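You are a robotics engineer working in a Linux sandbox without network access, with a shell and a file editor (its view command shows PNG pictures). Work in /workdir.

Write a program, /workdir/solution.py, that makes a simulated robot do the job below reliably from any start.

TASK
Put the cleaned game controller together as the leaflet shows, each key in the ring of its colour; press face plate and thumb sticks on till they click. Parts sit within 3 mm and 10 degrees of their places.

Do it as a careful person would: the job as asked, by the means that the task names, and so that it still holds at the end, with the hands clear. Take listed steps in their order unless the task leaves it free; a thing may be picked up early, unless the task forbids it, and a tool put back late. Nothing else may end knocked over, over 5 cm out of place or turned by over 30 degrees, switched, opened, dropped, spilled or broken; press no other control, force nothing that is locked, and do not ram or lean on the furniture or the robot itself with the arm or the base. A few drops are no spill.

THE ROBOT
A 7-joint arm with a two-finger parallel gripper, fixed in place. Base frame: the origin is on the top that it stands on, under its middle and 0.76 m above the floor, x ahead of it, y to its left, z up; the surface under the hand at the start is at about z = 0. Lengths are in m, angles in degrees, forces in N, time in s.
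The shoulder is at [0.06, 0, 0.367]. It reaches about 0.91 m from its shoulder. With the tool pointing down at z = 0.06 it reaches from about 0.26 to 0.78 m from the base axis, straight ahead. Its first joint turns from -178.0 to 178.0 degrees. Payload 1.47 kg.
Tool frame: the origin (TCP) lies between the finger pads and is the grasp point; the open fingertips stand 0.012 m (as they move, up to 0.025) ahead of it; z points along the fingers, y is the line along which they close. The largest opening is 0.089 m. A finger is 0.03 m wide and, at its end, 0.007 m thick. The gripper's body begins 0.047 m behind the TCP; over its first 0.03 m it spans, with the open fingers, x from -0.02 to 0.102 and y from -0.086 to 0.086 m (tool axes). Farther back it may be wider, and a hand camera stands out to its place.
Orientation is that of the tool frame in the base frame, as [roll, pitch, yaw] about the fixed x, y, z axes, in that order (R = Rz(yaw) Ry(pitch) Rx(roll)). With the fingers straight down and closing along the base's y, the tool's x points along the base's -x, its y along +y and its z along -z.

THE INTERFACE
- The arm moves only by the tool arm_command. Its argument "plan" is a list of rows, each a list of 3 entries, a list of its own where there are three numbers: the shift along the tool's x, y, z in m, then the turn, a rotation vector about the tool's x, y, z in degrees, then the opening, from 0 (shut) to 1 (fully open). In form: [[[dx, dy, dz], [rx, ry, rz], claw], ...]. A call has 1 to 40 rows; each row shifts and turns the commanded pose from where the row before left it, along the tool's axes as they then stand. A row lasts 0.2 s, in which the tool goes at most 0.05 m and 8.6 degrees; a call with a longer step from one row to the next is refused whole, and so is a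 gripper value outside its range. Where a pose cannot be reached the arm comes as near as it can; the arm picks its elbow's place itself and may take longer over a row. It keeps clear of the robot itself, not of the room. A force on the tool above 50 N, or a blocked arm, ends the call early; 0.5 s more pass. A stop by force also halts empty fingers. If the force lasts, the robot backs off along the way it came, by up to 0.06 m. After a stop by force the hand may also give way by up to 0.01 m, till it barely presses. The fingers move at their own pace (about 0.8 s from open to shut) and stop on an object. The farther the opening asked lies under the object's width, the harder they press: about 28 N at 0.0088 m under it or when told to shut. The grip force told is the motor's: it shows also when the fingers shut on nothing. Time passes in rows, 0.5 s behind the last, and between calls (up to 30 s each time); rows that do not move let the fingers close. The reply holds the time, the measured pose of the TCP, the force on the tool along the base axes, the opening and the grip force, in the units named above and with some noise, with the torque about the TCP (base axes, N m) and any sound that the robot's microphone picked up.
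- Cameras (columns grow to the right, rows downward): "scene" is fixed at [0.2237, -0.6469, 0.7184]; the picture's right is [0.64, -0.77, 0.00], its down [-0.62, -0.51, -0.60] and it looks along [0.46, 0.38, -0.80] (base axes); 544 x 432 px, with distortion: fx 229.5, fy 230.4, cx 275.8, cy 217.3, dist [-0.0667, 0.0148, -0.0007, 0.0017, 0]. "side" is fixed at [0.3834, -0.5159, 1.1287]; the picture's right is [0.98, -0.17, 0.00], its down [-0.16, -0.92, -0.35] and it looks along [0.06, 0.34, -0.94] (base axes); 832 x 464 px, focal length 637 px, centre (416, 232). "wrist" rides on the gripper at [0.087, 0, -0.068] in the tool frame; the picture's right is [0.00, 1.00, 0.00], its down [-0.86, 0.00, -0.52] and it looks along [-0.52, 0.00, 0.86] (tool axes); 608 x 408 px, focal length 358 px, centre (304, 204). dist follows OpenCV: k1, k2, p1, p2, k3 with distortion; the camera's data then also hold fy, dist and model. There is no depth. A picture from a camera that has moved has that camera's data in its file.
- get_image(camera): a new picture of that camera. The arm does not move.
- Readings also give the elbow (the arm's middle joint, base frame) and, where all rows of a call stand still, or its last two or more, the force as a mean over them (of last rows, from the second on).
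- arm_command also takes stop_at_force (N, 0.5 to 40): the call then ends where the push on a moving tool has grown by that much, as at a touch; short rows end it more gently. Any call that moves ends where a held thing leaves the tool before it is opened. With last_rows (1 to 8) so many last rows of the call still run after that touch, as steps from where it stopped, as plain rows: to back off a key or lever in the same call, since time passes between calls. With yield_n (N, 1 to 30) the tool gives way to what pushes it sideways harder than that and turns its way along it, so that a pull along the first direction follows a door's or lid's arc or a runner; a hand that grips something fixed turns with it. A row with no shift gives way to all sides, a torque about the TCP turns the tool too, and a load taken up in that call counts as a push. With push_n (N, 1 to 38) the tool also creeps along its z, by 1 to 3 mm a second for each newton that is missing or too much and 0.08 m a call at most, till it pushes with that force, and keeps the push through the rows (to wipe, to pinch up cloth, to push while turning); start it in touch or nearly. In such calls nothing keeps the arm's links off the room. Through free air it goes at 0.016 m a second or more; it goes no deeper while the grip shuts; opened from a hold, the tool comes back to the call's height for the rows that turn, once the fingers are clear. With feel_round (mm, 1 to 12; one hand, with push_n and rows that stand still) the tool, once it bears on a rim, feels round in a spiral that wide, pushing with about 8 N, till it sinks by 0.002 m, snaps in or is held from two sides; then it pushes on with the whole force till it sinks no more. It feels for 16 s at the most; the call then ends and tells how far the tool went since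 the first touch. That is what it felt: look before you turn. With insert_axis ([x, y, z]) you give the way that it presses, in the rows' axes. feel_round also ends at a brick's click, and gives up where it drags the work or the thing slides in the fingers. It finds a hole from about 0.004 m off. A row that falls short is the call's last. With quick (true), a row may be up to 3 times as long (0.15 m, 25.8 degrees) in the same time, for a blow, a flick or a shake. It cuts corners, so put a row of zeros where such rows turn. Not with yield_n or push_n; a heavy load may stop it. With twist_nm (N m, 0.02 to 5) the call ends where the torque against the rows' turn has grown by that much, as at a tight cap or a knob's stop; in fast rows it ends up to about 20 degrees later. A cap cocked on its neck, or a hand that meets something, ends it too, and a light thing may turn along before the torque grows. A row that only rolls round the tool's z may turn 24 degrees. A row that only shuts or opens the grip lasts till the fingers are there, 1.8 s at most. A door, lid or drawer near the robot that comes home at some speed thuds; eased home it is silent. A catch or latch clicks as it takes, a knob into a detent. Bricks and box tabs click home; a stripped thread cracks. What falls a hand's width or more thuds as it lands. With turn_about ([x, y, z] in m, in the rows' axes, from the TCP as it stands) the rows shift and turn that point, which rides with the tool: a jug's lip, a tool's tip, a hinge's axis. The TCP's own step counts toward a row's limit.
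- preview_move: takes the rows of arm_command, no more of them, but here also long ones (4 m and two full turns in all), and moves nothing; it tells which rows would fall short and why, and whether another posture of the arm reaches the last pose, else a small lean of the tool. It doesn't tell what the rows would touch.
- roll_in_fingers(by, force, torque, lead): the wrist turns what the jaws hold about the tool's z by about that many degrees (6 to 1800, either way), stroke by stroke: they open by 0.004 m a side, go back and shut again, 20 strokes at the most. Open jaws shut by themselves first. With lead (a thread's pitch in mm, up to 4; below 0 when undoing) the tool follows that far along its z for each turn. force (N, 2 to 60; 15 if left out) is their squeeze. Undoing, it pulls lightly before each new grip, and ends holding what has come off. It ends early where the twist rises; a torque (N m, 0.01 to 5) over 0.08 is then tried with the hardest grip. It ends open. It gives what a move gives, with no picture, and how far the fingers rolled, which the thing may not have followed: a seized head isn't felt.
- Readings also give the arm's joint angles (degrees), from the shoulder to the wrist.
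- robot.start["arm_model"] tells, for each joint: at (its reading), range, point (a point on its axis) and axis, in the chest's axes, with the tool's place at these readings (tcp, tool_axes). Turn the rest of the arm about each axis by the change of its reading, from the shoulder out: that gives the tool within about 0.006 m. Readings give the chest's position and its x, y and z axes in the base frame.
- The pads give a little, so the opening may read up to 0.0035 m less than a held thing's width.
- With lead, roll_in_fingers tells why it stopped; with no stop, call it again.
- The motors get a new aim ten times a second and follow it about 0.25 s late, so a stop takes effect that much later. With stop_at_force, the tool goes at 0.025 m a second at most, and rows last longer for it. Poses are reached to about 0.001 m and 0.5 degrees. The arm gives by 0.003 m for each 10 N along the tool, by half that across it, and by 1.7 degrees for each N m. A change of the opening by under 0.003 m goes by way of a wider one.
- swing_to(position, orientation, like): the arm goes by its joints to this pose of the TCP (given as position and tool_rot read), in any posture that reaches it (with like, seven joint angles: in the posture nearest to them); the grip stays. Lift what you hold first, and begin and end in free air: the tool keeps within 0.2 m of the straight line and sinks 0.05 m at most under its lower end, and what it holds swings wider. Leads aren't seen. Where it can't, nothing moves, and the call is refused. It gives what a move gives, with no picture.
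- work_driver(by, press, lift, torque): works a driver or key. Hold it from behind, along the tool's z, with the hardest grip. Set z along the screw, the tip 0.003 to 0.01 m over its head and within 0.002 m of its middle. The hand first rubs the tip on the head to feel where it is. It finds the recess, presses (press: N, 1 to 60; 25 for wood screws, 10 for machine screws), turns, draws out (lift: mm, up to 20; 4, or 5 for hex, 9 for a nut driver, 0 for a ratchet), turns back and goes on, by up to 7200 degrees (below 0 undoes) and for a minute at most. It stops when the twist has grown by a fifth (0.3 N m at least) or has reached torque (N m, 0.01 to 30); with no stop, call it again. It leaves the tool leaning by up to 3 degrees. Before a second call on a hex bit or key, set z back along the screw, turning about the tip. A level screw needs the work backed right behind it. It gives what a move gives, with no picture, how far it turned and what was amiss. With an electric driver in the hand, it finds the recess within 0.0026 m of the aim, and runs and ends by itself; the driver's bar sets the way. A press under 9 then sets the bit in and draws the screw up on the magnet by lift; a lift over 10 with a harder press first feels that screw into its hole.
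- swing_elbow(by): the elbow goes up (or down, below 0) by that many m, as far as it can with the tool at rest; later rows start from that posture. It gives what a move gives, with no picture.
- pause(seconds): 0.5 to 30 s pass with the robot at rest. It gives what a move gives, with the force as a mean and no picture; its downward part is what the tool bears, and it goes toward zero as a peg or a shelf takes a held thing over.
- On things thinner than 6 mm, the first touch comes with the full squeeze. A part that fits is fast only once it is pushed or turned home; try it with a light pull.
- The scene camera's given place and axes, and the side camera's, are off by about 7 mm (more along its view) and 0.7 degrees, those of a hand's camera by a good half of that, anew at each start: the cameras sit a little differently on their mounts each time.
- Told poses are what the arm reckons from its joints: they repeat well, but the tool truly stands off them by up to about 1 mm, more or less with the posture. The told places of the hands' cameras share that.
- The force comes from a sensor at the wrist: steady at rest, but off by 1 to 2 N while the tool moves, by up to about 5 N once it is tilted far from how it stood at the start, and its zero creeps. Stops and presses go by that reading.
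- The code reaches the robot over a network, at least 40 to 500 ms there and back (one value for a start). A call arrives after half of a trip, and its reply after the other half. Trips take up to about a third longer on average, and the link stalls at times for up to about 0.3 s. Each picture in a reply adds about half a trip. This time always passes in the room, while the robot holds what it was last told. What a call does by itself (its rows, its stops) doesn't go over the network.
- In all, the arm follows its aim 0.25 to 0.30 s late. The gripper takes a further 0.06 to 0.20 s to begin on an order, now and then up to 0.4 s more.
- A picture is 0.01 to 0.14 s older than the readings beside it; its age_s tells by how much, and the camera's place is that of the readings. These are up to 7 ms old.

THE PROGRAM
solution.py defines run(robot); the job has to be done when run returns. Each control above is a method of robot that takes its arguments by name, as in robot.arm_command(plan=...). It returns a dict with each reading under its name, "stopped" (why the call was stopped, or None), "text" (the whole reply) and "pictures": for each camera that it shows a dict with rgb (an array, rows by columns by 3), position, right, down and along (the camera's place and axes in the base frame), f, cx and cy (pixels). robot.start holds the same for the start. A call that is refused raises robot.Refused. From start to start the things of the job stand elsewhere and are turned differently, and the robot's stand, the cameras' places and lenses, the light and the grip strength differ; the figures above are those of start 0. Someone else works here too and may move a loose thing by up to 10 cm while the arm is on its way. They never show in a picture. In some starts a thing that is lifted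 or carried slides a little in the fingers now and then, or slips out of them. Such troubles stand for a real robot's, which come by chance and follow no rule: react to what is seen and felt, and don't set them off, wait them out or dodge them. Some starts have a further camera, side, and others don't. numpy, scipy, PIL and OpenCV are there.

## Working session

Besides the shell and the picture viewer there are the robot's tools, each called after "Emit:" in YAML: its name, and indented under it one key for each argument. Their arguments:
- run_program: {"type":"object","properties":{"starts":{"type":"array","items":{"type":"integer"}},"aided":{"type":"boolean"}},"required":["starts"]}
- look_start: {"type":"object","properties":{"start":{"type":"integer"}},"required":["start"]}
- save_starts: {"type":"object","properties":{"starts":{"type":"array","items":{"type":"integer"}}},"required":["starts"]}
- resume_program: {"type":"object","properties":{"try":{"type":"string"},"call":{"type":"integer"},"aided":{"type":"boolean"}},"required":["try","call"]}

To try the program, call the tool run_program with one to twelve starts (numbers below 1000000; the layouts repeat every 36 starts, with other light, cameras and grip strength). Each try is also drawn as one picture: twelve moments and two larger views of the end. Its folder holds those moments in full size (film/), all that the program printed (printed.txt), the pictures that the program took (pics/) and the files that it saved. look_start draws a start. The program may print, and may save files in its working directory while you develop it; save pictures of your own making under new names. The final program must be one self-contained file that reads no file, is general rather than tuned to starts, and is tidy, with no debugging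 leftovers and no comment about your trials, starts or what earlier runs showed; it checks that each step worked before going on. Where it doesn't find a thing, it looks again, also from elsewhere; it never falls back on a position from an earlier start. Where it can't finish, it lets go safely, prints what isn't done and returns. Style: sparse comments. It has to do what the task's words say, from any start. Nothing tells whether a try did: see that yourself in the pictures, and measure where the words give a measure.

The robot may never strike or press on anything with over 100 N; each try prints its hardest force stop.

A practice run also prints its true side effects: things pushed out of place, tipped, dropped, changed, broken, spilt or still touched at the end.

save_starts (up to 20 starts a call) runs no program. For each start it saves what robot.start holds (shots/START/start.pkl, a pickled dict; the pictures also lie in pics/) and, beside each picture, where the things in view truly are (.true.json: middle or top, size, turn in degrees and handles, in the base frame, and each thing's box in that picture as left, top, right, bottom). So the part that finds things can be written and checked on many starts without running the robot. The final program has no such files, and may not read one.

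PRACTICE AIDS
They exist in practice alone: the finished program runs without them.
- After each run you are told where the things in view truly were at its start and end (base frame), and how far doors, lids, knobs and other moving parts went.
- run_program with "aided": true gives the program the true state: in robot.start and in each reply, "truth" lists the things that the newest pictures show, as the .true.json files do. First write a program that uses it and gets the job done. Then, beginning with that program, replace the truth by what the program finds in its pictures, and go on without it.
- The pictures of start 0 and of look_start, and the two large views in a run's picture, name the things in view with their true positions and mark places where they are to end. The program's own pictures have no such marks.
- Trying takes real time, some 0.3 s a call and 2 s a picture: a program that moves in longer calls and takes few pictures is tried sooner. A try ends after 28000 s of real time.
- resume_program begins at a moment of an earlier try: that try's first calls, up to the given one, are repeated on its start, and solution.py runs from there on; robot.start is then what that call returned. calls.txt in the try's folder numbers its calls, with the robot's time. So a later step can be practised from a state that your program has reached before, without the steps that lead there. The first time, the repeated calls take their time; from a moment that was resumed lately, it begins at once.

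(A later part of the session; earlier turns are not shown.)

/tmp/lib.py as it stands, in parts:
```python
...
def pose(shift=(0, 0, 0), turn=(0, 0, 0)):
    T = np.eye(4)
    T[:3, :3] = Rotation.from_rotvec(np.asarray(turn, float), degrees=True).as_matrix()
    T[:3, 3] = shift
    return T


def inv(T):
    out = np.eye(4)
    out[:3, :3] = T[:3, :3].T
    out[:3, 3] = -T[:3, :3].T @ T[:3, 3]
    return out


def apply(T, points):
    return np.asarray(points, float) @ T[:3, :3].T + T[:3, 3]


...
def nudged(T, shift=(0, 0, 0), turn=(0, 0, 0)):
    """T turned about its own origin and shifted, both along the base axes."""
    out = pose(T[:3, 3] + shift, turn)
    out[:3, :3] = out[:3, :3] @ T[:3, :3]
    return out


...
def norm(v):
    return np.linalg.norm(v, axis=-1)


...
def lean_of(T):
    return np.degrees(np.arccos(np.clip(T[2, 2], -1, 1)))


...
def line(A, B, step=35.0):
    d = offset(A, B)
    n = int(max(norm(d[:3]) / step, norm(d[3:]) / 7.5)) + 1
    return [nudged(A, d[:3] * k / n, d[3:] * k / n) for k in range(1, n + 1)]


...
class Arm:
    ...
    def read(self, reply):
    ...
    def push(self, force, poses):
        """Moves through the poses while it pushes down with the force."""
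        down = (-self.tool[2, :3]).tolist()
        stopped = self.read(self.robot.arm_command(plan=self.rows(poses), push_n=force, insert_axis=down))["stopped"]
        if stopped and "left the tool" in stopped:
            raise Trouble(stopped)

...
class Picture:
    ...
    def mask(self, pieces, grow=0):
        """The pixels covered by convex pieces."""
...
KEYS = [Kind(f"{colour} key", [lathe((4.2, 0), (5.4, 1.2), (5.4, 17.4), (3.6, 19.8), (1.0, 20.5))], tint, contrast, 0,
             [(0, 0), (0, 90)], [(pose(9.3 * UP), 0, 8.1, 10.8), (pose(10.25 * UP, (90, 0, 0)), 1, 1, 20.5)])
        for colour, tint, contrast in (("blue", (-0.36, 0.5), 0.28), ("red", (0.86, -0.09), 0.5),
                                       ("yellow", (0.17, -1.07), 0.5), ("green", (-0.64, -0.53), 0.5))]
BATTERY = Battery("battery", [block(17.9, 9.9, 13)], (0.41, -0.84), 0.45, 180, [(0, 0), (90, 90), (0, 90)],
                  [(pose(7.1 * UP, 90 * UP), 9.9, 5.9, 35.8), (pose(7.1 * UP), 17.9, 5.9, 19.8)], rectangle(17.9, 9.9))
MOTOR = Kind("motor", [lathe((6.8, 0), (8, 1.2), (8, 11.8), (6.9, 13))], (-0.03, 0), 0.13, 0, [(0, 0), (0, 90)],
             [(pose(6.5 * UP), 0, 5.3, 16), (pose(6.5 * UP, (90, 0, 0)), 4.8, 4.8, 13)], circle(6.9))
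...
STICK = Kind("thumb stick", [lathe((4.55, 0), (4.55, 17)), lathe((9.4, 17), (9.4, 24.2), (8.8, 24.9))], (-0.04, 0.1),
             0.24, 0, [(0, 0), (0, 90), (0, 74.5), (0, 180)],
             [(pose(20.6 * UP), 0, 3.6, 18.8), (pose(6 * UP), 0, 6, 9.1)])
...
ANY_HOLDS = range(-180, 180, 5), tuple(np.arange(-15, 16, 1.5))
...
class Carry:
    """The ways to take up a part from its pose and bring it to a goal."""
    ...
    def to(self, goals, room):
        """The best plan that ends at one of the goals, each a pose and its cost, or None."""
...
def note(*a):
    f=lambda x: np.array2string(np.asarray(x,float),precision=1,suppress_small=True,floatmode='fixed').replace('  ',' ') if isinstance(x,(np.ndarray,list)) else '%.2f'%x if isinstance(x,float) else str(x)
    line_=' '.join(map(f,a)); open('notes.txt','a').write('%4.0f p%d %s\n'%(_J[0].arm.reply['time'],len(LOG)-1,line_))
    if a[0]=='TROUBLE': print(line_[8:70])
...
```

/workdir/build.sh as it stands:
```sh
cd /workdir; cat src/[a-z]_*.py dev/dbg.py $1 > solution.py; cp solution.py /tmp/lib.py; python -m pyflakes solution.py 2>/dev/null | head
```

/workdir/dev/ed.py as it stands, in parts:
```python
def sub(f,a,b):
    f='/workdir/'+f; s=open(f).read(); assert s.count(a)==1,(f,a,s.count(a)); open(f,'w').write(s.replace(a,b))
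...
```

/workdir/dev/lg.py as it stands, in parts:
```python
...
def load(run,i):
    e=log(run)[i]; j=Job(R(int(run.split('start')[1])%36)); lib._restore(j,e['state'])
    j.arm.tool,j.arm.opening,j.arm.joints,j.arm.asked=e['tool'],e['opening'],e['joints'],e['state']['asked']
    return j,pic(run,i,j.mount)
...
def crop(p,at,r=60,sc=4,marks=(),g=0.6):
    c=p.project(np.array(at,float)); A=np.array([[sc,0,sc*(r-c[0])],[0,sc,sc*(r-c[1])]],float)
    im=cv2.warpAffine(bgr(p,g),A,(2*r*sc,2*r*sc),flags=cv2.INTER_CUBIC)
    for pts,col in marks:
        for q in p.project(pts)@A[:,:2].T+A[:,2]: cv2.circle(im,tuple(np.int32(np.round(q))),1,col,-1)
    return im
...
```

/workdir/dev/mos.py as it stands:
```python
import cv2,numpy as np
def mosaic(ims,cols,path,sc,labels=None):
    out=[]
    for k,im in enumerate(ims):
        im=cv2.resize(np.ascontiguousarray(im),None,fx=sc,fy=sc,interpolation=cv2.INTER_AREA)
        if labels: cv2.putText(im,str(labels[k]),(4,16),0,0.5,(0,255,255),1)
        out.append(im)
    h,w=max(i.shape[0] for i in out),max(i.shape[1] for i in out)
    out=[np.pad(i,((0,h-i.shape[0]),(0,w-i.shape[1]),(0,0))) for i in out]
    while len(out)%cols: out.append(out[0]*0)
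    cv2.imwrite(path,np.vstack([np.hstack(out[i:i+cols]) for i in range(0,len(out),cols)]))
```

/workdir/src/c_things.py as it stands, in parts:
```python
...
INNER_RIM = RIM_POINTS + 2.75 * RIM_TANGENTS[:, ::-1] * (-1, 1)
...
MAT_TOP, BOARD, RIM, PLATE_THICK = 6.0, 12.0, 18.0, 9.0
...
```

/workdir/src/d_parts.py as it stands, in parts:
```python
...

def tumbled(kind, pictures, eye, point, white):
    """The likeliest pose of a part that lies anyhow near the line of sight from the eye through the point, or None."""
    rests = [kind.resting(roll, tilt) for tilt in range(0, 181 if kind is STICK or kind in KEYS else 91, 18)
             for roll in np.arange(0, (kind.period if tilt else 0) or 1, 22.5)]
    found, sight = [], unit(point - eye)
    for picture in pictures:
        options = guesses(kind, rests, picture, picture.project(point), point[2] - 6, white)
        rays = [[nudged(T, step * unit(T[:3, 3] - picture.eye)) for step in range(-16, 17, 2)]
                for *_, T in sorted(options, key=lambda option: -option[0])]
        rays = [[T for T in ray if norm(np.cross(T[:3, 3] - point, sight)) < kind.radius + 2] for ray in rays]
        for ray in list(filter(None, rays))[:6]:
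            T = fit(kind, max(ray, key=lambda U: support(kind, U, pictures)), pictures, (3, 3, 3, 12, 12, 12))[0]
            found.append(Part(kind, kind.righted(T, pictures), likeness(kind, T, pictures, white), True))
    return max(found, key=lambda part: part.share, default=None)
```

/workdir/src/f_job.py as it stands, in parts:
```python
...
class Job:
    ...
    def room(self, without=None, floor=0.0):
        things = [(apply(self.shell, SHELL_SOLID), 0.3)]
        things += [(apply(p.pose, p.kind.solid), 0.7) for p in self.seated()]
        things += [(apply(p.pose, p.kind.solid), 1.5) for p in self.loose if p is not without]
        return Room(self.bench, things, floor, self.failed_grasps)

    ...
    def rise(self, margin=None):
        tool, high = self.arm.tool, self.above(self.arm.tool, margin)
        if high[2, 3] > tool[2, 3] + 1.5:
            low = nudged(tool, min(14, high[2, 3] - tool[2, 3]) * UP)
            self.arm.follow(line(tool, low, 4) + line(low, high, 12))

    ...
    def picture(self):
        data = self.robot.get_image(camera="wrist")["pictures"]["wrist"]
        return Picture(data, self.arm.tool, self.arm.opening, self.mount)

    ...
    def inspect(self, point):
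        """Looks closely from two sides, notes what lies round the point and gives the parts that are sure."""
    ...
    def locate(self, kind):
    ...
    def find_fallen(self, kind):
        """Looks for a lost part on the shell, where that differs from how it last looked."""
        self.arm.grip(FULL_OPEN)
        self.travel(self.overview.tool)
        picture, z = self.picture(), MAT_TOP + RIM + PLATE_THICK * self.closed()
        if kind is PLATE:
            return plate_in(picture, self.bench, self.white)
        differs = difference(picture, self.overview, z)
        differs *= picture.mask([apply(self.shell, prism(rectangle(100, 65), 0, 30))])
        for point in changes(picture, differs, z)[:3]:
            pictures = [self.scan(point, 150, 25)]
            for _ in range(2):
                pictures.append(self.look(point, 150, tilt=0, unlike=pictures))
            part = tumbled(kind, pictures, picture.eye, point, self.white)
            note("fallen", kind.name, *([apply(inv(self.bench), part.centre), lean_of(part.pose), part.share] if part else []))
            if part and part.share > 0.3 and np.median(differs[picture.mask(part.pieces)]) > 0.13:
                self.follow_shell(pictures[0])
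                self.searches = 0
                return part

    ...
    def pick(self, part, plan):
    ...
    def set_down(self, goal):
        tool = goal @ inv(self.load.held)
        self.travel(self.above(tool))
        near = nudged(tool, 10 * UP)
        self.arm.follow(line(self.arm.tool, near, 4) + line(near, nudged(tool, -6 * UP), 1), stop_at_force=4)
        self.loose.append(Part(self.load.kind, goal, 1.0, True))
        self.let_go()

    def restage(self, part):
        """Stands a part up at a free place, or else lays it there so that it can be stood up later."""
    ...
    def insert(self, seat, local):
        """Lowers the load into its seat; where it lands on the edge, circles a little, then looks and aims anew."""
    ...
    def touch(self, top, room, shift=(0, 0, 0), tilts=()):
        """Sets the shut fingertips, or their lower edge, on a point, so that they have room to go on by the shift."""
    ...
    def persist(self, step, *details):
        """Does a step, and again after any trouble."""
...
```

```bash
cd /workdir; cut -c1-170 runs/066_start354/notes.txt | grep -v " shell \[" | sed -n 1,90p
```

```text
 827 p4 found green key [129.5  8.6  5.7] 90.00 0.62
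 827 p4 restage green key 90.00 0.00 [-9.5 0.0 26.3] 3.51 [ 30.0 -94.0 10.2] 41.80 41.80
 842 p5 hover [-1.3 -0.5 -0.0] 0.76
 849 p5 gripped 10.80 [-0.4 -0.6 -1.1]
 879 p7 found green key [ 29.0 -94.2 10.9] 0.06 0.85
 879 p7 hold [10.5 0.0 23.2] 0.00 10.80 7.09 12.99
 888 p8 hover [-0.0 -0.1 -0.0] 0.81
 894 p8 gripped 10.80 [-0.4 0.6 -0.6]
 899 p8 TROUBLE the held thing left the tool; the commanded pose is now the measured one
 906 p9 changes [63.4]
 912 p12 fallen green key [61.0 39.9 8.7] 171.96 0.20
 935 p15 found green key [ 31.6 -89.9 10.2] 0.04 0.73
 935 p15 hold [10.5 0.0 23.2] 0.00 10.80 7.09 12.99
 948 p16 hover [-0.3 -0.4 0.0] 0.68
 954 p16 gripped 10.80 [ 0.1 0.3 -1.0]
 958 p17 in hand [ 0.0 0.0 0.6 -2.4] 0.91
 962 p17 down [-0.8 0.2] 16.18 14.20
 965 p17 circled [1.2 0.4] 11.66
 974 p18 sits green key [ 0.4 -0.5 -0.1] 0.78 0.01
 976 p19 sits green key [0.1 0.2 0.1] 0.71 0.05
 978 p20 sits battery [0.3 0.3 0.2] 0.88 0.01
 978 p20 sits motor [ 0.6 -0.2 0.1] 0.85 0.07
 978 p20 sits motor [-0.3 0.0 0.0] 0.85 0.07
 978 p20 sits cross key [-0.3 -0.3 -0.0] 0.55 0.01
 978 p20 sits blue key [ 0.2 -0.2 -0.1] 0.73 0.04
 978 p20 sits red key [-0.0 0.1 -0.0] 0.60 0.05
 978 p20 sits yellow key [-0.1 -0.6 0.0] 0.05 0.25
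 978 p20 sits green key [-0.1 -0.0 -0.0] 0.39 0.02
 980 p21 sits yellow key [-0.7 0.1 0.0] 0.77 0.23
 982 p22 sits yellow key [0.2 0.1 0.0] 0.00 0.04
 984 p23 sits yellow key [ 0.5 -0.4 0.1] 0.12 0.26
 987 p24 sits yellow key [-0.4 0.6 -0.0] 0.05 0.38
 998 p24 push 8 47.80 None [0.6 2.2 4.8]
1007 p25 sits yellow key [-0.5 0.2 -0.0] 0.81 0.25
1010 p26 sits yellow key [-0.1 0.4 -0.0] 0.21 0.12
1012 p27 sits yellow key [0.3 0.2 0.0] 0.17 0.33
1015 p28 sits yellow key [ 0.3 0.3 -0.0] 0.15 0.23
1015 p28 TROUBLE the yellow key is not in its place
1021 p29 changes [22.8 22.7 17.7 14.7 11.8 10.7]
1028 p32 fallen yellow key [49.3 33.3 32.9] 12.44 0.21
1036 p35 fallen yellow key [49.8 33.2 15.3] 37.04 0.68
1066 p35 drag [47.7 34.2 26.4] [ 6.2 23.2 0.0] 0.22 0.52
1072 p35 TROUBLE the fingers cannot get at the yellow key on the shell
1078 p36 changes [19.4 17.3 12.2 10.7 10.5 9.7 9.1]
1085 p39 fallen yellow key [49.7 32.5 15.0] 34.04 0.73
1122 p39 drag [49.8 34.3 26.2] [-0.0 24.0 0.0] 0.22 0.47
1128 p39 TROUBLE the fingers cannot get at the yellow key on the shell
1135 p40 changes [17.8 15.6 11.7 10.3 9.4]
1141 p43 fallen yellow key [49.9 32.2 14.5] 13.06 0.64
1178 p43 drag [50.4 31.2 25.3] [-6.2 23.2 0.0] 0.21 0.43
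1184 p43 TROUBLE the fingers cannot get at the yellow key on the shell
1191 p44 changes [25.9 20.9 17.6 13.7 12.5 10.0]
1198 p47 fallen yellow key [49.0 31.9 14.0] 145.94 0.73
1233 p47 drag [48.4 33.5 25.2] [-6.2 23.2 0.0] 0.25 0.49
1240 p47 TROUBLE the fingers cannot get at the yellow key on the shell
1246 p48 changes [17.9 17.1 12.6 10.1 9.4]
1253 p51 fallen yellow key [49.6 31.9 14.1] 145.39 0.73
1284 p51 drag [49.5 33.8 25.2] [-6.2 23.2 0.0] 0.25 0.50
1290 p51 TROUBLE the fingers cannot get at the yellow key on the shell
1297 p52 changes [15.2 15.1 10.9 10.0 9.0]
1304 p55 fallen yellow key [50.2 33.4 28.3] 167.57 0.26
1314 p58 fallen yellow key [48.8 32.7 15.8] 34.89 0.72
1351 p58 drag [50.5 33.5 27.0] [-6.2 23.2 0.0] 0.21 0.48
1357 p58 TROUBLE the fingers cannot get at the yellow key on the shell
1366 p59 changes [17.3 16.2 15.6 11.0 10.0 9.5]
1373 p62 fallen yellow key [49.5 32.7 15.1] 34.30 0.73
1409 p62 drag [49.2 34.5 26.3] [-0.0 24.0 0.0] 0.22 0.43
1415 p62 TROUBLE the fingers cannot get at the yellow key on the shell
```

```bash
cd /workdir/dev && python - <<'E'
from lg import *
run='066_start354'; ims=[];ls=[]
for i in (0,1,9,10,11,12,17,18,19,20,21,22,23,24,25,26,33,34,35,37):
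    j,p=load(run,i); ims.append(crop(p,apply(j.shell,(50,25,22)),60,3,g=0.7)); ls.append(i)
mosaic(ims,5,'/tmp/m.png',1,ls)
E
awk '$1>890 && $1<1000' ../runs/066_start354/moves.txt | cut -c1-130
```

```text
 891.9 [ 31.8 -84.3  33.4] t-0 w20.4 F[ 0.1 -0.1  0.2]   q[-19.0, 24.8, -0.5, 145.6, 1.5, 9.5, 134.1]
 893.8 [ 31.9 -84.3  33.5] t0 w10.8 F[ 0.2 -0.1  0.1]   q[-19.4, 24.8, -0.2, 145.3, 1.7, 10.2, 133.8]
 896.0 [ 31.5 -84.7  76.8] t0 w10.8 F[ 0.4 -0.1 -0.1]   q[-18.5, 15.8, -1.1, 147.0, 1.7, 17.5, 133.8]
 898.6 [ 38.6 -60.   76.1] t0 w1.2 F[0.  0.  0.2]  the held thing left the tool; the commanded pose i q[-16.3, 17.9, -0.6, 143.5, 
 900.1 [ 38.9 -60.3  76.2] t0 w6.5 F[ 0.1 -0.2  0. ]   q[-16.3, 17.9, -0.7, 143.5, 0.5, 18.9, 75.1]
 902.3 [ 38.8 -60.2  76.1] t0 w88.8 F[ 0.1 -0.1  0. ]   q[-16.3, 17.9, -0.7, 143.5, 0.5, 18.8, 75.1]
 904.0 [ 34.5 -14.3  97.8] t11 w88.8 F[0.3 0.  0.2]   q[4.8, 24.1, -13.8, 125.5, 0.3, 46.1, 114.6]
 905.8 [ 11.4  37.8 160.1] t31 w88.8 F[ 0.2 -0.1  0.5]   q[26.9, 30.6, -27.7, 107.5, 0.4, 73.3, 153.7]
 907.7 [59.8 66.1 74. ] t26 w88.8 F[ 0.3  0.1 -0.2]   q[11.2, 42.7, -13.5, 99.2, -2.0, 62.1, 155.3]
 909.8 [50.8 40.3 83.1] t0 w88.8 F[ 0.4 -0.2 -0.2]   q[-7.2, 24.5, 0.4, 129.9, -0.4, 25.6, 148.4]
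 912.4 [43.7 38.2 83.5] t0 w88.8 F[0.4 0.1 0.1]   q[-6.2, 23.6, -0.2, 131.4, 0.2, 25.0, 88.3]
 915.6 [  6.9  54.7 135.2] t12 w88.8 F[0.2 0.1 0.2]   q[-5.2, 14.5, 7.2, 133.1, -23.2, 36.2, 103.9]
 917.1 [  9.4  56.4 202.4] t31 w88.8 F[ 0.2 -0.1 -0.4]   q[-3.9, 5.5, 14.0, 134.9, -46.7, 47.2, 119.8]
 931.3 [ 15.6 -81.2  71.2] t10 w88.8 F[ 0.4  0.2 -0.1]   q[-11.7, 15.3, -8.1, 151.3, -36.7, 10.0, 91.5]
 933.3 [ 27.2 -85.3  68.8] t3 w88.8 F[-0.4  0.4  0. ]   q[-14.0, 16.7, -5.1, 149.0, -7.7, 13.1, 83.9]
 934.9 [ 28.7 -82.8  65.4] t-5 w88.8 F[ 0.1 -0.1  0. ]   q[-16.2, 18.0, -2.4, 146.7, 21.4, 15.8, 75.7]
 942.7 [ 28.7 -82.8  65.4] t-5 w20.8 F[ 0.1 -0.2 -0.1]   q[-16.2, 18.0, -2.4, 146.7, 21.3, 15.8, 75.7]
 944.0 [ 27.9 -82.8  68.9] t-5 w20.8 F[ 0.   0.  -0.2]   q[-15.9, 17.2, -2.8, 147.0, 20.9, 16.3, 76.1]
 948.0 [  33.9 -100.7   67.6] t-0 w20.8 F[0.3 0.  0.1]   q[-23.7, 17.1, 1.3, 147.9, -1.9, 15.0, -78.2]
 952.1 [  33.9 -100.4   32.5] t-0 w20.8 F[ 0.2 -0.1  0.1]   q[-23.3, 24.5, 0.7, 146.4, -2.5, 9.0, -77.6]
 953.9 [  33.8 -100.4   32.4] t-0 w10.8 F[ 0.1 -0.3  0.1]   q[-23.3, 24.5, 0.7, 146.4, -2.5, 9.0, -77.6]
 956.1 [  34.  -100.3   76.5] t0 w10.8 F[ 0.4 -0.1  0.1]   q[-24.6, 15.3, 2.1, 147.9, -1.6, 16.9, -78.5]
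 957.6 [48.1 -3.3 76. ] t0 w10.8 F[ 0.  -0.1  0. ]   q[-12.2, 22.3, 1.0, 135.8, -1.0, 22.0, -55.6]
 959.8 [49.7 -4.1 54.4] t-1 w10.8 F[ 0.2 -0.2 -0.1]   q[-11.6, 26.2, 0.3, 134.7, -1.6, 19.4, -54.6]
 962.1 [49.1 -4.3 48.7] t-1 w10.8 F[ 0.1 -0.1  0. ]  stopped in row 8: the force on the tool changed by q[-11.6, 27.2, 0.3, 134.6,
 965.3 [49.3 -2.4 44.2] t-1 w10.8 F[-0.6  0.6  2.6]   q[-10.8, 28.0, -0.2, 134.5, -2.4, 17.4, -54.1]
 966.9 [49.1 -2.8 42.6] t-1 w16.1 F[ 0.  -0.3  0. ]   q[-10.8, 28.2, -0.2, 134.6, -2.4, 17.2, -54.1]
 968.6 [48.8 -3.4 68.5] t-1 w16.1 F[ 0.4 -0.1  0. ]   q[-11.1, 23.6, 0.1, 135.6, -2.3, 20.7, -54.3]
 971.4 [ 25.7 -28.5 160.8] t31 w16.1 F[ 0.4 -0.2 -0.1]   q[-23.8, 11.8, -1.6, 133.1, 37.3, 53.5, -138.4]
 973.5 [ 25.7 -28.5 160.5] t31 w88.8 F[ 0.4 -0.2 -0.2]   q[-23.8, 11.8, -1.6, 133.0, 37.3, 53.5, -138.3]
 975.8 [54.2  2.4 83.3] t-0 w88.8 F[ 0.2 -0.1 -0.2]   q[-11.9, 22.1, 0.9, 134.1, -1.2, 24.0, -95.4]
 977.6 [ -2.6   4.3 136.8] t10 w88.8 F[ 0.2 -0.2  0. ]   q[-19.7, 7.9, 10.3, 142.6, 16.5, 31.7, -109.2]
 979.6 [ 25.5 -28.3 160. ] t31 w88.8 F[ 0.6  0.2 -0.1]   q[-23.5, 12.0, -2.0, 132.9, 37.4, 53.8, -138.5]
 982.0 [53.5 29.5 83.3] t-0 w88.8 F[ 0.4 -0.4  0.1]   q[-8.6, 23.9, 0.6, 130.9, -0.8, 25.2, -93.0]
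 984.5 [46.4 28.  82.9] t-0 w88.8 F[ 0.1 -0.4  0. ]   q[-7.5, 23.2, -0.1, 132.3, -0.3, 24.6, -33.0]
 987.3 [42.1 32.8 83.8] t-0 w88.8 F[ 0.1 -0.2  0. ]   q[-5.0, 23.0, -1.6, 132.4, 1.4, 24.8, 26.7]
 990.3 [42.2 32.8 83.7] t-0 w0.0 F[ 0.1 -0.2 -0.1]   q[-5.1, 23.0, -1.6, 132.3, 1.4, 24.8, 26.6]
 991.4 [49.4 35.1 72. ] t-0 w0.0 F[ 0.1 -0.3  0.1]   q[-6.4, 25.8, -0.7, 130.5, 0.6, 23.8, 22.4]
 994.8 [49.5 34.3 53.9] t-0 w0.0 F[0.4 0.2 1. ]   q[-6.5, 28.7, -0.7, 130.2, 0.8, 21.3, 22.2]
 997.6 [49.2 35.5 41.4] t0 w0.0 F[-1.1  2.   4.8]   q[-6.5, 30.8, -0.4, 129.8, 0.9, 19.1, 22.1]
 999.5 [49.  33.6 64.8] t0 w0.0 F[ 0.1 -0.1 -0.2]   q[-6.6, 26.7, -0.6, 130.9, 0.9, 22.1, 21.9]
```

View /tmp/m.png

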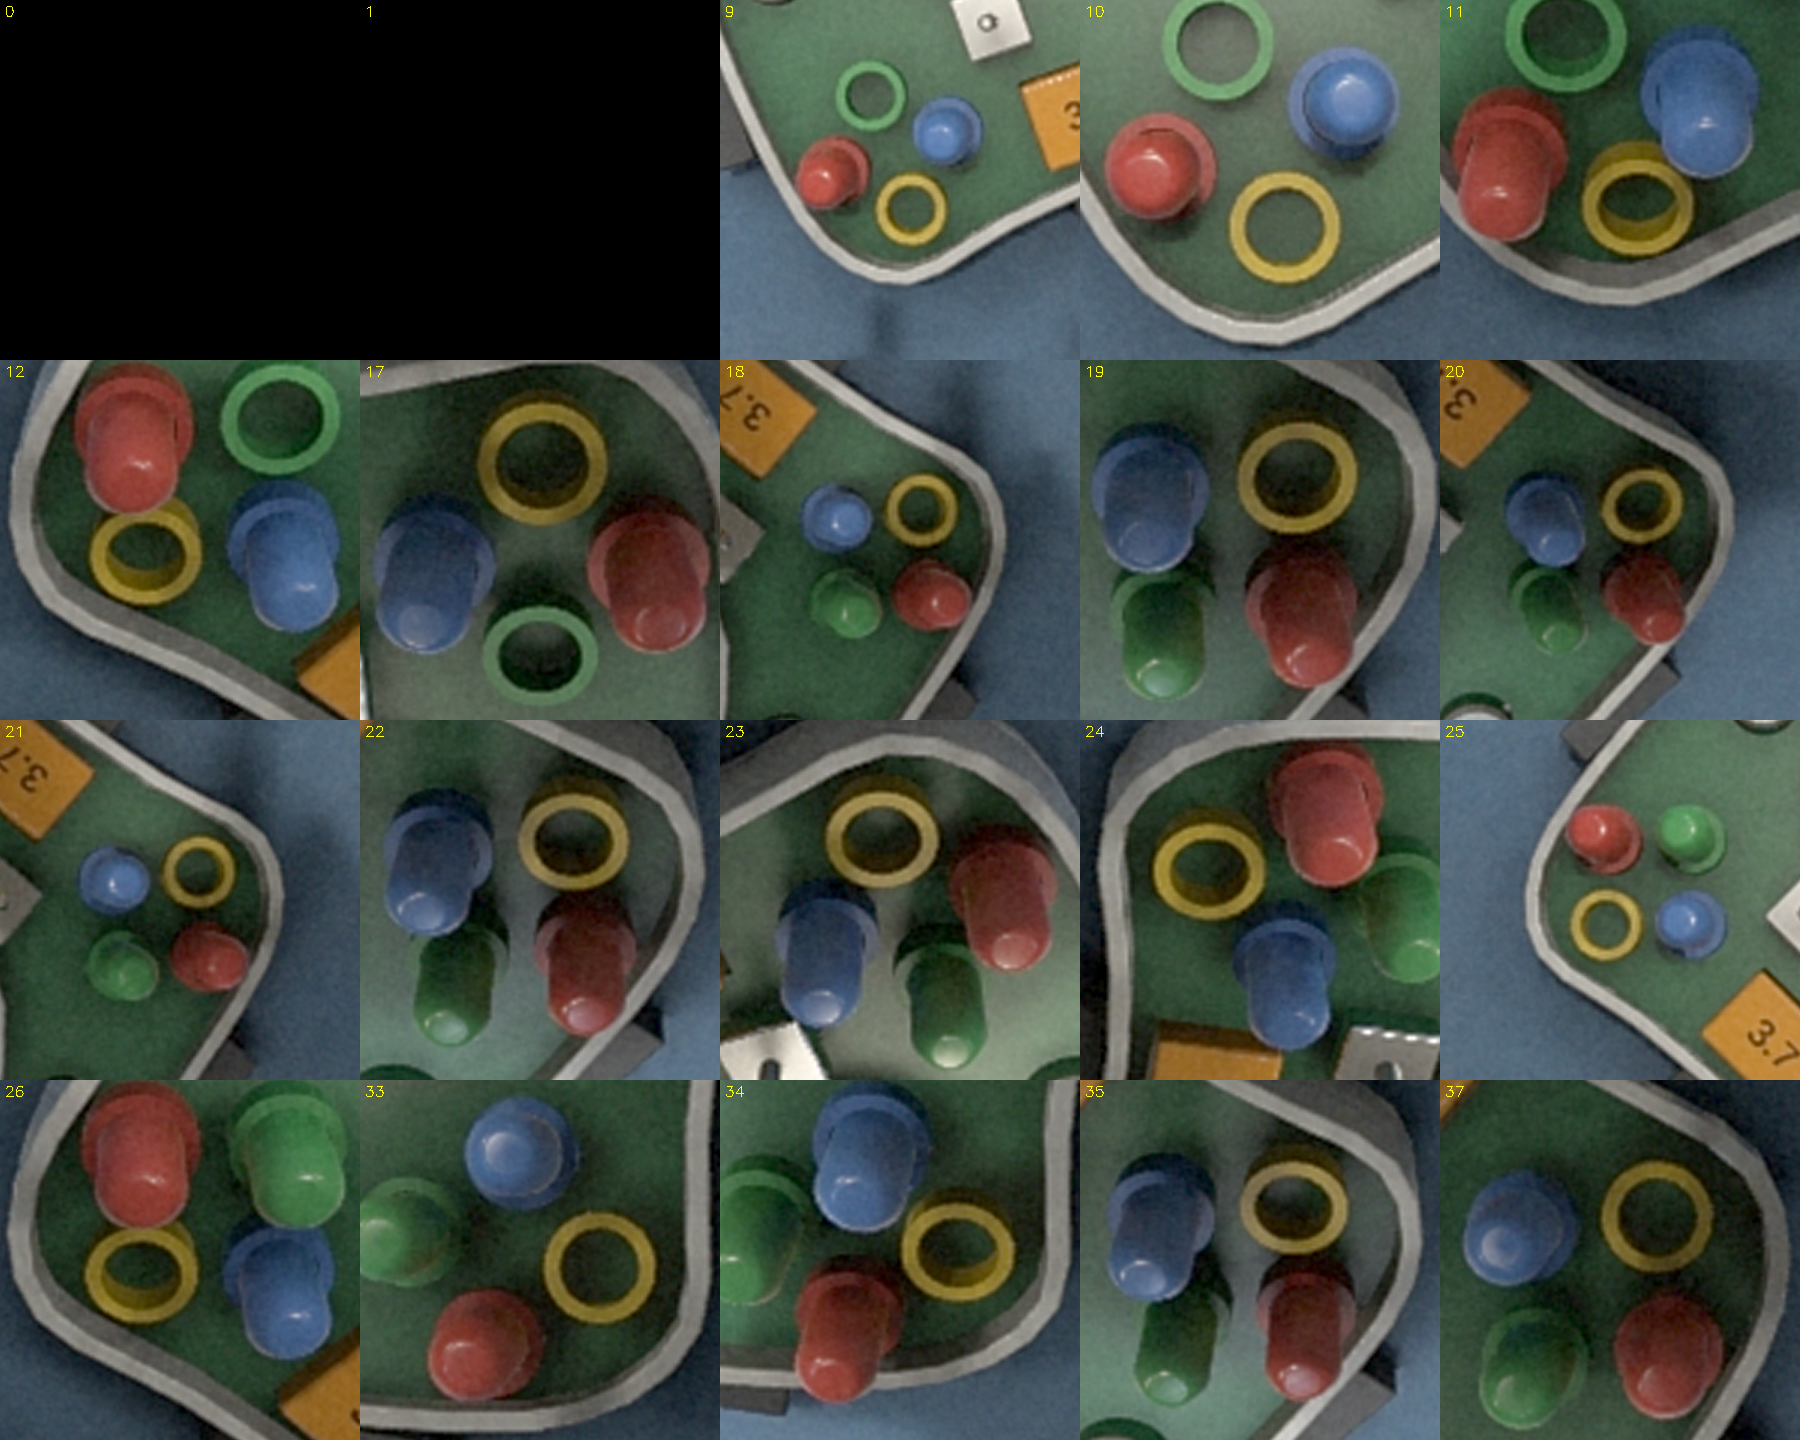

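```bash
cd /workdir && grep -n "def find_fallen" -A 24 src/f_job.py && cat > /tmp/e.py <<'E'
import sys; sys.path.insert(0,'/workdir/dev')
from ed import *
sub(J,'''            if part and part.share > 0.3 and np.median(differs[picture.mask(part.pieces)]) > 0.13:
''','''            if part and part.share > 0.3 and np.median(differs[picture.mask(part.pieces)]) > 0.13 \\
                    and not sunk_in_board(part.kind, inv(self.shell) @ part.pose):
''')
sub(P,'''def tumbled(''','''def sunk_in_board(kind, T):
    """Whether a part at this pose in the shell's frame would reach through the board, which has hollows for two kinds."""
    inside = cv2.pointPolygonTest(np.float32(INNER_RIM), tuple(T[:2, 3]), True) > 4
    return inside and kind not in (BATTERY, MOTOR) and apply(T, kind.points)[:, 2].min() < BOARD - 4


def tumbled(''')
sub(P,'''    """Whether a part at this pose in the shell's frame would reach through the board, which has hollows for two kinds."""''','''    """Whether a part at this pose in the shell would reach through the board; two kinds have hollows in it."""''')
E
python /tmp/e.py; grep -h "fallen" runs/0[2-6]*/notes.txt | awk '$NF>0.3' | cut -c1-90 | head -70
cat > /tmp/corner.py <<'E'
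def _put(j,kind,goal):
    part=j.locate(kind); room=j.room(part)
    plan=Carry(j.arm,kind,part.pose,ANY_HOLDS,room).to([(goal,0)],room)
    j.pick(part,plan); j.set_down(plan.goal); note('TEST put',plan.cost)
def _corner(j):
    kind=KEYS[3]
    if lean_of(j.locate(kind).pose)<45: _put(j,kind,j.bench@pose((130,10,0),(0,0,180))@kind.rests[1])
    _put(j,kind,j.bench@pose((264,75,0),(0,0,90))@kind.rests[1])
    part=j.locate(kind); body=apply(part.pose,kind.solid); top=body[body[:,2]>body[:,2].max()-1].mean(0)
    shift=j.bench[:3,1]*(112-apply(inv(j.bench),top)[1])
    j.touch(top,j.room(part),shift,(-20,20,-30,30)); j.arm.push(3,line(j.arm.tool,nudged(j.arm.tool,shift),1.5)); j.rise(); note('TEST dragged')
def _asm(j):
    j.persist(j.prepare)
    S={s.kind:s for s in j.seats}
    for k in (0,2): j.persist(j.fill,S[KEYS[k]])
    for k in (STICK,MOTOR):
        p=min((p for p in j.loose if p.kind is k),key=lambda p:norm(p.centre-apply(j.bench,(250,50,0))))
        j.restage([q for q in j.inspect(p.centre) if q.kind is k][0])
    j.persist(_corner,j)
    j.persist(j.fill,S[KEYS[3]])
Job.assemble=_asm
E
sh build.sh /tmp/corner.py
```

```text
327:    def find_fallen(self, kind):
328-        """Looks for a lost part on the shell, where that differs from how it last looked."""
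329-        self.arm.grip(FULL_OPEN)
330-        self.travel(self.overview.tool)
331-        picture, z = self.picture(), MAT_TOP + RIM + PLATE_THICK * self.closed()
332-        if kind is PLATE:
333-            return plate_in(picture, self.bench, self.white)
334-        differs = difference(picture, self.overview, z)
335-        differs *= picture.mask([apply(self.shell, prism(rectangle(100, 65), 0, 30))])
336-        for point in changes(picture, differs, z)[:3]:
337-            pictures = [self.scan(point, 150, 25)]
338-            for _ in range(2):
339-                pictures.append(self.look(point, 150, tilt=0, unlike=pictures))
340-            part = tumbled(kind, pictures, picture.eye, point, self.white)
341-            note("fallen", kind.name, *([apply(inv(self.bench), part.centre), lean_of(part.pose), part.share] if part else []))
342-            if part and part.share > 0.3 and np.median(differs[picture.mask(part.pieces)]) > 0.13:
343-                self.follow_shell(pictures[0])
344-                self.searches = 0
345-                return part
346-
347-    def sits(self, seat):
348-        """Whether two of up to four views show the seat's part at home."""
349-        pictures, votes = [], 0
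350-        while votes < 2 and len(pictures) - votes < 3:
351-            pictures.append(self.look(apply(self.shell, (*seat.spot, RIM)), 170 if seat.kind is PLATE else 150, tilt=0,
 130 p19 fallen battery [13.8 25.8 17.1] 26.94 0.82
 169 p24 fallen battery [14.0 25.9 17.1] 26.31 0.82
 209 p29 fallen battery [13.7 25.7 17.0] 26.01 0.84
 249 p34 fallen battery [13.7 25.6 17.2] 27.08 0.83
 290 p39 fallen battery [13.7 25.5 16.9] 25.95 0.84
 331 p44 fallen battery [13.7 25.3 16.9] 25.92 0.84
 372 p49 fallen battery [13.5 25.4 16.7] 26.29 0.82
 126 p19 fallen battery [11.6 22.9 19.5] 34.48 0.83
 263 p33 fallen motor [-27.6 -35.4  5.9] 0.79 0.62
 419 p47 fallen motor [ 62.5 -29.4 15.3] 88.58 0.63
 461 p51 fallen motor [ 62.3 -29.7 14.8] 88.24 0.59
 503 p55 fallen motor [ 62.0 -28.5 16.5] 97.59 0.69
 545 p59 fallen motor [ 62.1 -28.5 16.3] 97.85 0.68
 587 p63 fallen motor [ 62.5 -29.4 15.4] 88.63 0.62
 628 p67 fallen motor [ 62.2 -28.8 16.2] 97.79 0.66
 670 p71 fallen motor [ 62.6 -29.3 15.3] 90.00 0.64
 107 p19 fallen battery [ 2.8 31.7 20.2] 142.74 0.80
 158 p23 fallen battery [ 2.8 31.8 20.1] 143.49 0.78
 208 p27 fallen battery [ 2.8 31.5 20.0] 142.98 0.80
 258 p31 fallen battery [ 2.7 31.7 20.1] 143.06 0.80
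 308 p35 fallen battery [ 2.6 31.6 20.0] 142.98 0.79
 358 p39 fallen battery [ 2.8 31.6 20.3] 142.72 0.79
 409 p43 fallen battery [ 2.7 31.6 19.8] 142.95 0.79
 128 p19 fallen battery [43.6 22.4 23.5] 0.85 0.80
 283 p37 fallen motor [-62.9 -28.2 15.9] 34.30 0.63
 327 p42 fallen motor [-63.2 -27.1 15.1] 50.64 0.61
 466 p56 fallen motor [ 63.5 -35.8 17.8] 0.62 0.63
 601 p70 fallen cross key [-24.1 26.3 25.5] 90.12 0.60
 673 p78 fallen cross key [123.3 -58.1  9.5] 91.67 0.45
 811 p102 fallen blue key [40.2 17.8 26.7] 178.09 0.70
 982 p116 fallen blue key [107.6 -41.0  8.6] 178.43 0.73
1271 p148 fallen yellow key [120.8 11.3  5.9] 90.20 0.88
1397 p160 fallen yellow key [87.7 -3.7 20.2] 1.42 0.82
1530 p174 fallen green key [51.1 6.5 14.9] 160.81 0.67
1583 p179 fallen green key [ 60.2 -11.6 18.3] 91.46 0.67
1626 p183 fallen green key [51.2 6.7 15.1] 161.91 0.64
1682 p188 fallen green key [ 60.1 -11.8 17.6] 96.37 0.64
1725 p192 fallen green key [50.5 6.9 17.4] 18.57 0.66
1788 p197 fallen green key [51.0 6.4 15.0] 161.60 0.67
1846 p202 fallen green key [50.9 6.5 15.4] 160.88 0.66
1542 p6 fallen green key [51.3 28.9 13.3] 141.18 0.59
1591 p13 fallen green key [54.8 33.8 11.0] 133.96 0.47
1641 p20 fallen green key [54.8 34.7 14.9] 109.24 0.39
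1650 p23 fallen green key [54.1 7.9 22.1] 49.94 0.33
 254 p39 fallen cross key [-50.2 19.9 21.5] 1.12 0.48
 477 p9 fallen green key [ 8.0 74.2 10.6] 1.59 0.76
 751 p34 fallen thumb stick [-6.5 15.0 35.5] 74.07 0.72
 896 p48 fallen thumb stick [49.0 14.5 36.8] 96.17 0.65
  96 p19 fallen battery [111.7 -27.7  5.9] 1.92 0.84
 238 p35 fallen motor [105.2 -35.3  6.8] 3.73 0.58
 454 p67 fallen green key [ 81.6 -45.6  9.1] 176.19 0.52
 190 p37 fallen motor [19.0 -2.2 15.0] 61.12 0.43
 226 p38 fallen cross key [-26.3 23.6 26.6] 1.72 0.55
 221 p38 fallen cross key [-50.6 18.8 21.4] 2.36 0.42
 231 p41 fallen cross key [-15.8 -4.3 20.4] 74.26 0.33
 364 p52 fallen red key [101.9 -68.9  7.1] 110.24 0.74
 346 p54 fallen blue key [35.9 20.9 22.9] 84.31 0.73
 162 p26 fallen motor [-56.9 -25.8 19.1] 2.29 0.63
 302 p40 fallen cross key [-11.6 -4.8 12.6] 76.78 0.35
 414 p56 fallen blue key [58.5 19.8 24.8] 41.64 0.81
 537 p70 fallen green key [107.1 -7.6  6.3] 91.07 0.73
 585 p65 fallen green key [ 77.4 -31.3 28.2] 2.24 0.68
 151 p20 fallen battery [-1.9 25.4 10.5] 3.25 0.69
 223 p30 fallen motor [-63.7 -29.3 14.9] 26.99 0.55
 266 p35 fallen motor [-63.7 -29.0 15.7] 38.71 0.57
1036 p35 fallen yellow key [49.8 33.2 15.3] 37.04 0.68
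1085 p39 fallen yellow key [49.7 32.5 15.0] 34.04 0.73
1141 p43 fallen yellow key [49.9 32.2 14.5] 13.06 0.64
1198 p47 fallen yellow key [49.0 31.9 14.0] 145.94 0.73
1253 p51 fallen yellow key [49.6 31.9 14.1] 145.39 0.73
```

Emit:
run_program:
  starts: [354]
  aided: true

```text
start 354: the program ran to its end; ended at 327 s after 147 calls; force stops 0; side effects: none; picture: runs/067_start354/film.png
truly, at the start (base frame, m): rumble motor middle [0.37, -0.176, 0.007], turned -14.0 degrees; rumble motor middle [0.632, -0.226, 0.013], turned 127.0 degrees; orange battery middle [0.579, -0.291, 0.013], turned 131.0 degrees; yellow push key middle [0.641, -0.153, 0.016], turned 50.0 degrees; red push key middle [0.463, -0.24, 0.01], turned -76.0 degrees; green push key middle [0.677, -0.184, 0.016], turned 52.0 degrees; blue push key middle [0.658, -0.135, 0.016], turned 130.0 degrees; cross key middle [0.629, -0.333, 0.01], turned 33.0 degrees; face plate middle [0.327, 0.157, 0.011], turned 131.0 degrees; thumb stick middle [0.605, -0.201, 0.018], turned -21.0 degrees; thumb stick middle [0.485, -0.307, 0.012], turned -100.0 degrees; controller shell middle [0.455, -0.047, 0.022], turned -45.0 degrees; blue work mat middle [0.46, -0.042, 0.008], turned -45.0 degrees
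truly, at the end (base frame, m): rumble motor middle [0.37, -0.176, 0.007], turned -14.0 degrees; rumble motor middle [0.632, -0.226, 0.013], turned 127.0 degrees; orange battery middle [0.579, -0.291, 0.013], turned 131.0 degrees; yellow push key middle [0.514, -0.059, 0.028], turned 177.0 degrees; red push key middle [0.463, -0.24, 0.01], turned -76.0 degrees; green push key middle [0.677, -0.184, 0.016], turned 52.0 degrees; blue push key middle [0.495, -0.059, 0.028], turned -71.0 degrees; cross key middle [0.629, -0.333, 0.01], turned 33.0 degrees; face plate middle [0.327, 0.157, 0.011], turned 131.0 degrees; thumb stick middle [0.408, -0.094, 0.018], turned -5.0 degrees; thumb stick middle [0.485, -0.307, 0.012], turned -100.0 degrees; kitchen scale tare button middle [0.781, -0.146, 0.019], slid to -0.0 (shut 0.0, open 0.002); kitchen scale middle [0.803, -0.046, 0.009], turned -45.0 degrees; measuring jug middle [0.622, 0.127, 0.073], turned -35.0 degrees; controller shell middle [0.455, -0.047, 0.022], turned -45.0 degrees; blue work mat middle [0.46, -0.042, 0.008], turned -45.0 degrees
truly, parts that move: right bench drawer slides from 0 (shut) to 310 (open) mm: 0 at the start, 0 to 0 on the way, 0 at the end; kitchen scale tare button slides from 0 (shut) to 2 (open) mm: -0 at the start, -0 to -0 on the way, -0 at the end
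the held thing left the tool; the commanded pose is now the me
Traceback (most recent call last):
  File "solution.py", line 1847, in run
    try: _run(robot)
         ~~~~^^^^^^^
  File "solution.py", line 1809, in run
    job.assemble()
    ~~~~~~~~~~~~^^
  File "solution.py", line 1869, in _asm
    j.restage([q for q in j.inspect(p.centre) if q.kind is k][0])
              ~~~~~~~~~~~~~~~~~~~~~~~~~~~~~~~~~~~~~~~~~~~~~~~^^^
IndexError: list index out of range

filled 2 clicks 0 cpu 95
```

```bash
cd /workdir && tail -12 runs/067_start354/notes.txt | cut -c1-150; python - <<'E'
s=open('/tmp/corner.py').read()
a=s.index('def _asm')
s=s[:a]+'''def _clear(j):
    for xy in ((215,70),(235,0)):
        for n in range(3):
            ps=[q for q in j.inspect(apply(j.bench,(*xy,10))) if q.kind is not KEYS[3] and norm((apply(inv(j.bench),q.centre)[:2]-xy))<45]
            if not ps: break
            j.restage(min(ps,key=lambda q:apply(inv(j.bench),q.centre)[0]))
def _asm(j):
    j.persist(j.prepare)
    S={s.kind:s for s in j.seats}
    for k in (0,2): j.persist(j.fill,S[KEYS[k]])
    j.persist(_clear,j)
    j.persist(_corner,j)
    j.persist(j.fill,S[KEYS[3]])
Job.assemble=_asm
'''
s=s.replace("j.bench@pose((130,10,0),(0,0,180))","j.bench@pose((170,20,0),(0,0,180))")
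open('/tmp/corner.py','w').write(s)
E
sh build.sh /tmp/corner.py
```

```text
 248 p35 hover [ 0.2 -0.0 0.0] 0.93
 255 p35 gripped 11.20 [ 0.8 1.0 -1.1]
 260 p36 in hand [ 0.2 0.2 0.3 -1.2] 0.90
 260 p36 shell [0.0 0.1 0.3 0.0] 0.96
 266 p36 down [ 0.2 -0.3] 11.99 14.20
 276 p37 shell [0.0 0.5 0.2 0.0] 0.99
 276 p37 sits yellow key [ 0.2 0.3 -0.1] 0.73 0.01
 278 p38 shell [-0.1 -0.1 0.1 0.0] 0.93
 278 p38 sits yellow key [-0.3 0.5 0.1] 0.80 0.02
 283 p40 restage thumb stick 0.07 0.00 [ 0.0 0.0 27.4] 7.20 [ 0.0 -68.0 12.4] 9.70 9.70
 299 p41 hover [-0.2 -1.3 -0.0] 0.79
 305 p41 gripped 18.70 [ 0.5 -0.1 -0.6]
```

Emit:
run_program:
  starts: [354]
  aided: true

```text
start 354: the program ran to its end; ended at 351 s after 157 calls; force stops 0; side effects: none; picture: runs/068_start354/film.png
truly, at the start (base frame, m): rumble motor middle [0.37, -0.176, 0.007], turned -14.0 degrees; rumble motor middle [0.632, -0.226, 0.013], turned 127.0 degrees; orange battery middle [0.579, -0.291, 0.013], turned 131.0 degrees; yellow push key middle [0.641, -0.153, 0.016], turned 50.0 degrees; red push key middle [0.463, -0.24, 0.01], turned -76.0 degrees; green push key middle [0.677, -0.184, 0.016], turned 52.0 degrees; blue push key middle [0.658, -0.135, 0.016], turned 130.0 degrees; cross key middle [0.629, -0.333, 0.01], turned 33.0 degrees; face plate middle [0.327, 0.157, 0.011], turned 131.0 degrees; thumb stick middle [0.605, -0.201, 0.018], turned -21.0 degrees; thumb stick middle [0.485, -0.307, 0.012], turned -100.0 degrees; controller shell middle [0.455, -0.047, 0.022], turned -45.0 degrees; blue work mat middle [0.46, -0.042, 0.008], turned -45.0 degrees
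truly, at the end (base frame, m): rumble motor middle [0.37, -0.176, 0.007], turned -14.0 degrees; rumble motor middle [0.515, 0.012, 0.013], turned -173.0 degrees; orange battery middle [0.579, -0.291, 0.013], turned 131.0 degrees; yellow push key middle [0.513, -0.059, 0.028], turned 113.0 degrees; red push key middle [0.463, -0.24, 0.01], turned -76.0 degrees; green push key middle [0.677, -0.184, 0.016], turned 52.0 degrees; blue push key middle [0.494, -0.059, 0.028], turned 36.0 degrees; cross key middle [0.629, -0.333, 0.01], turned 33.0 degrees; face plate middle [0.327, 0.157, 0.011], turned 131.0 degrees; thumb stick middle [0.408, -0.095, 0.018], turned -176.0 degrees; thumb stick middle [0.485, -0.307, 0.012], turned -100.0 degrees; kitchen scale tare button middle [0.781, -0.146, 0.019], slid to -0.0 (shut 0.0, open 0.002); kitchen scale middle [0.803, -0.046, 0.009], turned -45.0 degrees; controller shell middle [0.455, -0.047, 0.022], turned -45.0 degrees; blue work mat middle [0.46, -0.042, 0.008], turned -45.0 degrees; controller leaflet middle [0.848, -0.354, 0.133], turned -45.0 degrees
truly, parts that move: right bench drawer slides from 0 (shut) to 310 (open) mm: 0 at the start, 0 to 0 on the way, 0 at the end; kitchen scale tare button slides from 0 (shut) to 2 (open) mm: -0 at the start, -0 to -0 on the way, -0 at the end
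, line 1847, in run
    try: _run(robot)
         ~~~~^^^^^^^
  File "solution.py", line 1809, in run
    job.assemble()
    ~~~~~~~~~~~~^^
  File "solution.py", line 1874, in _asm
    j.persist(_corner,j)
    ~~~~~~~~~^^^^^^^^^^^
  File "solution.py", line 1775, in persist
    return step(*details)
  File "solution.py", line 1858, in _corner
    if lean_of(j.locate(kind).pose)<45: _put(j,kind,j.bench@pose((170,20,0),(0,0,180))@kind.rests[1])
                                        ~~~~^^^^^^^^^^^^^^^^^^^^^^^^^^^^^^^^^^^^^^^^^^^^^^^^^^^^^^^^^
  File "solution.py", line 1855, in _put
    j.pick(part,plan); j.set_down(plan.goal); note('TEST put',plan.cost)
    ~~~~~~^^^^^^^^^^^
  File "solution.py", line 1517, in pick
    arm, kind, source = self.arm, part.kind, plan.source
                                             ^^^^^^^^^^^
AttributeError: 'NoneType' object has no attribute 'source'

filled 2 clicks 0 cpu 94
```

```bash
cd /workdir/dev && python - <<'E'
from lg import *
import json
M=pickle.load(open('matposes.pkl','rb'))
for s in range(36):
    B=inv(M[s]@pose((0,-6,0))); th={}
    for f in glob.glob(f'/workdir/shots/{s}/pics/*.true.json'):
        d=json.load(open(f)); d=d if isinstance(d,list) else d.get('things',d)
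        for t in d:
            if any(w in t['name'] for w in ('key','motor','stick','battery')): th[tuple(t['centre'])]=t['name']
    ps=[(n,np.round(apply(B,np.array(c)*1000)[:2]).tolist()) for c,n in th.items()]
    near=[p for p in ps if p[1][0]>150 and p[1][1]>10]
    if len(near)<=1: print(s,np.round(M[s][:2,3]),len(ps),near,[p for p in ps if 'red' in p[0]])
E
```

```text
1 [491. -82.] 10 [('thumb stick', [232.0, 74.0])] [('red push key', [79.0, -182.0])]
3 [420. -11.] 0 [] []
4 [491. -82.] 0 [] []
5 [491. -82.] 0 [] []
7 [420. -82.] 0 [] []
9 [405. 289.] 0 [] []
10 [491. -82.] 0 [] []
11 [385.  24.] 0 [] []
15 [405. 289.] 0 [] []
16 [385. -47.] 0 [] []
17 [349. -11.] 10 [('cross key', [235.0, 75.0])] [('red push key', [190.0, -159.0])]
20 [455. -47.] 0 [] []
22 [385. -47.] 0 [] []
23 [ 455. -117.] 0 [] []
25 [491. -82.] 0 [] []
28 [385.  24.] 10 [('cross key', [251.0, 91.0])] [('red push key', [116.0, 204.0])]
30 [455. -47.] 0 [] []
32 [491. -82.] 0 [] []
```

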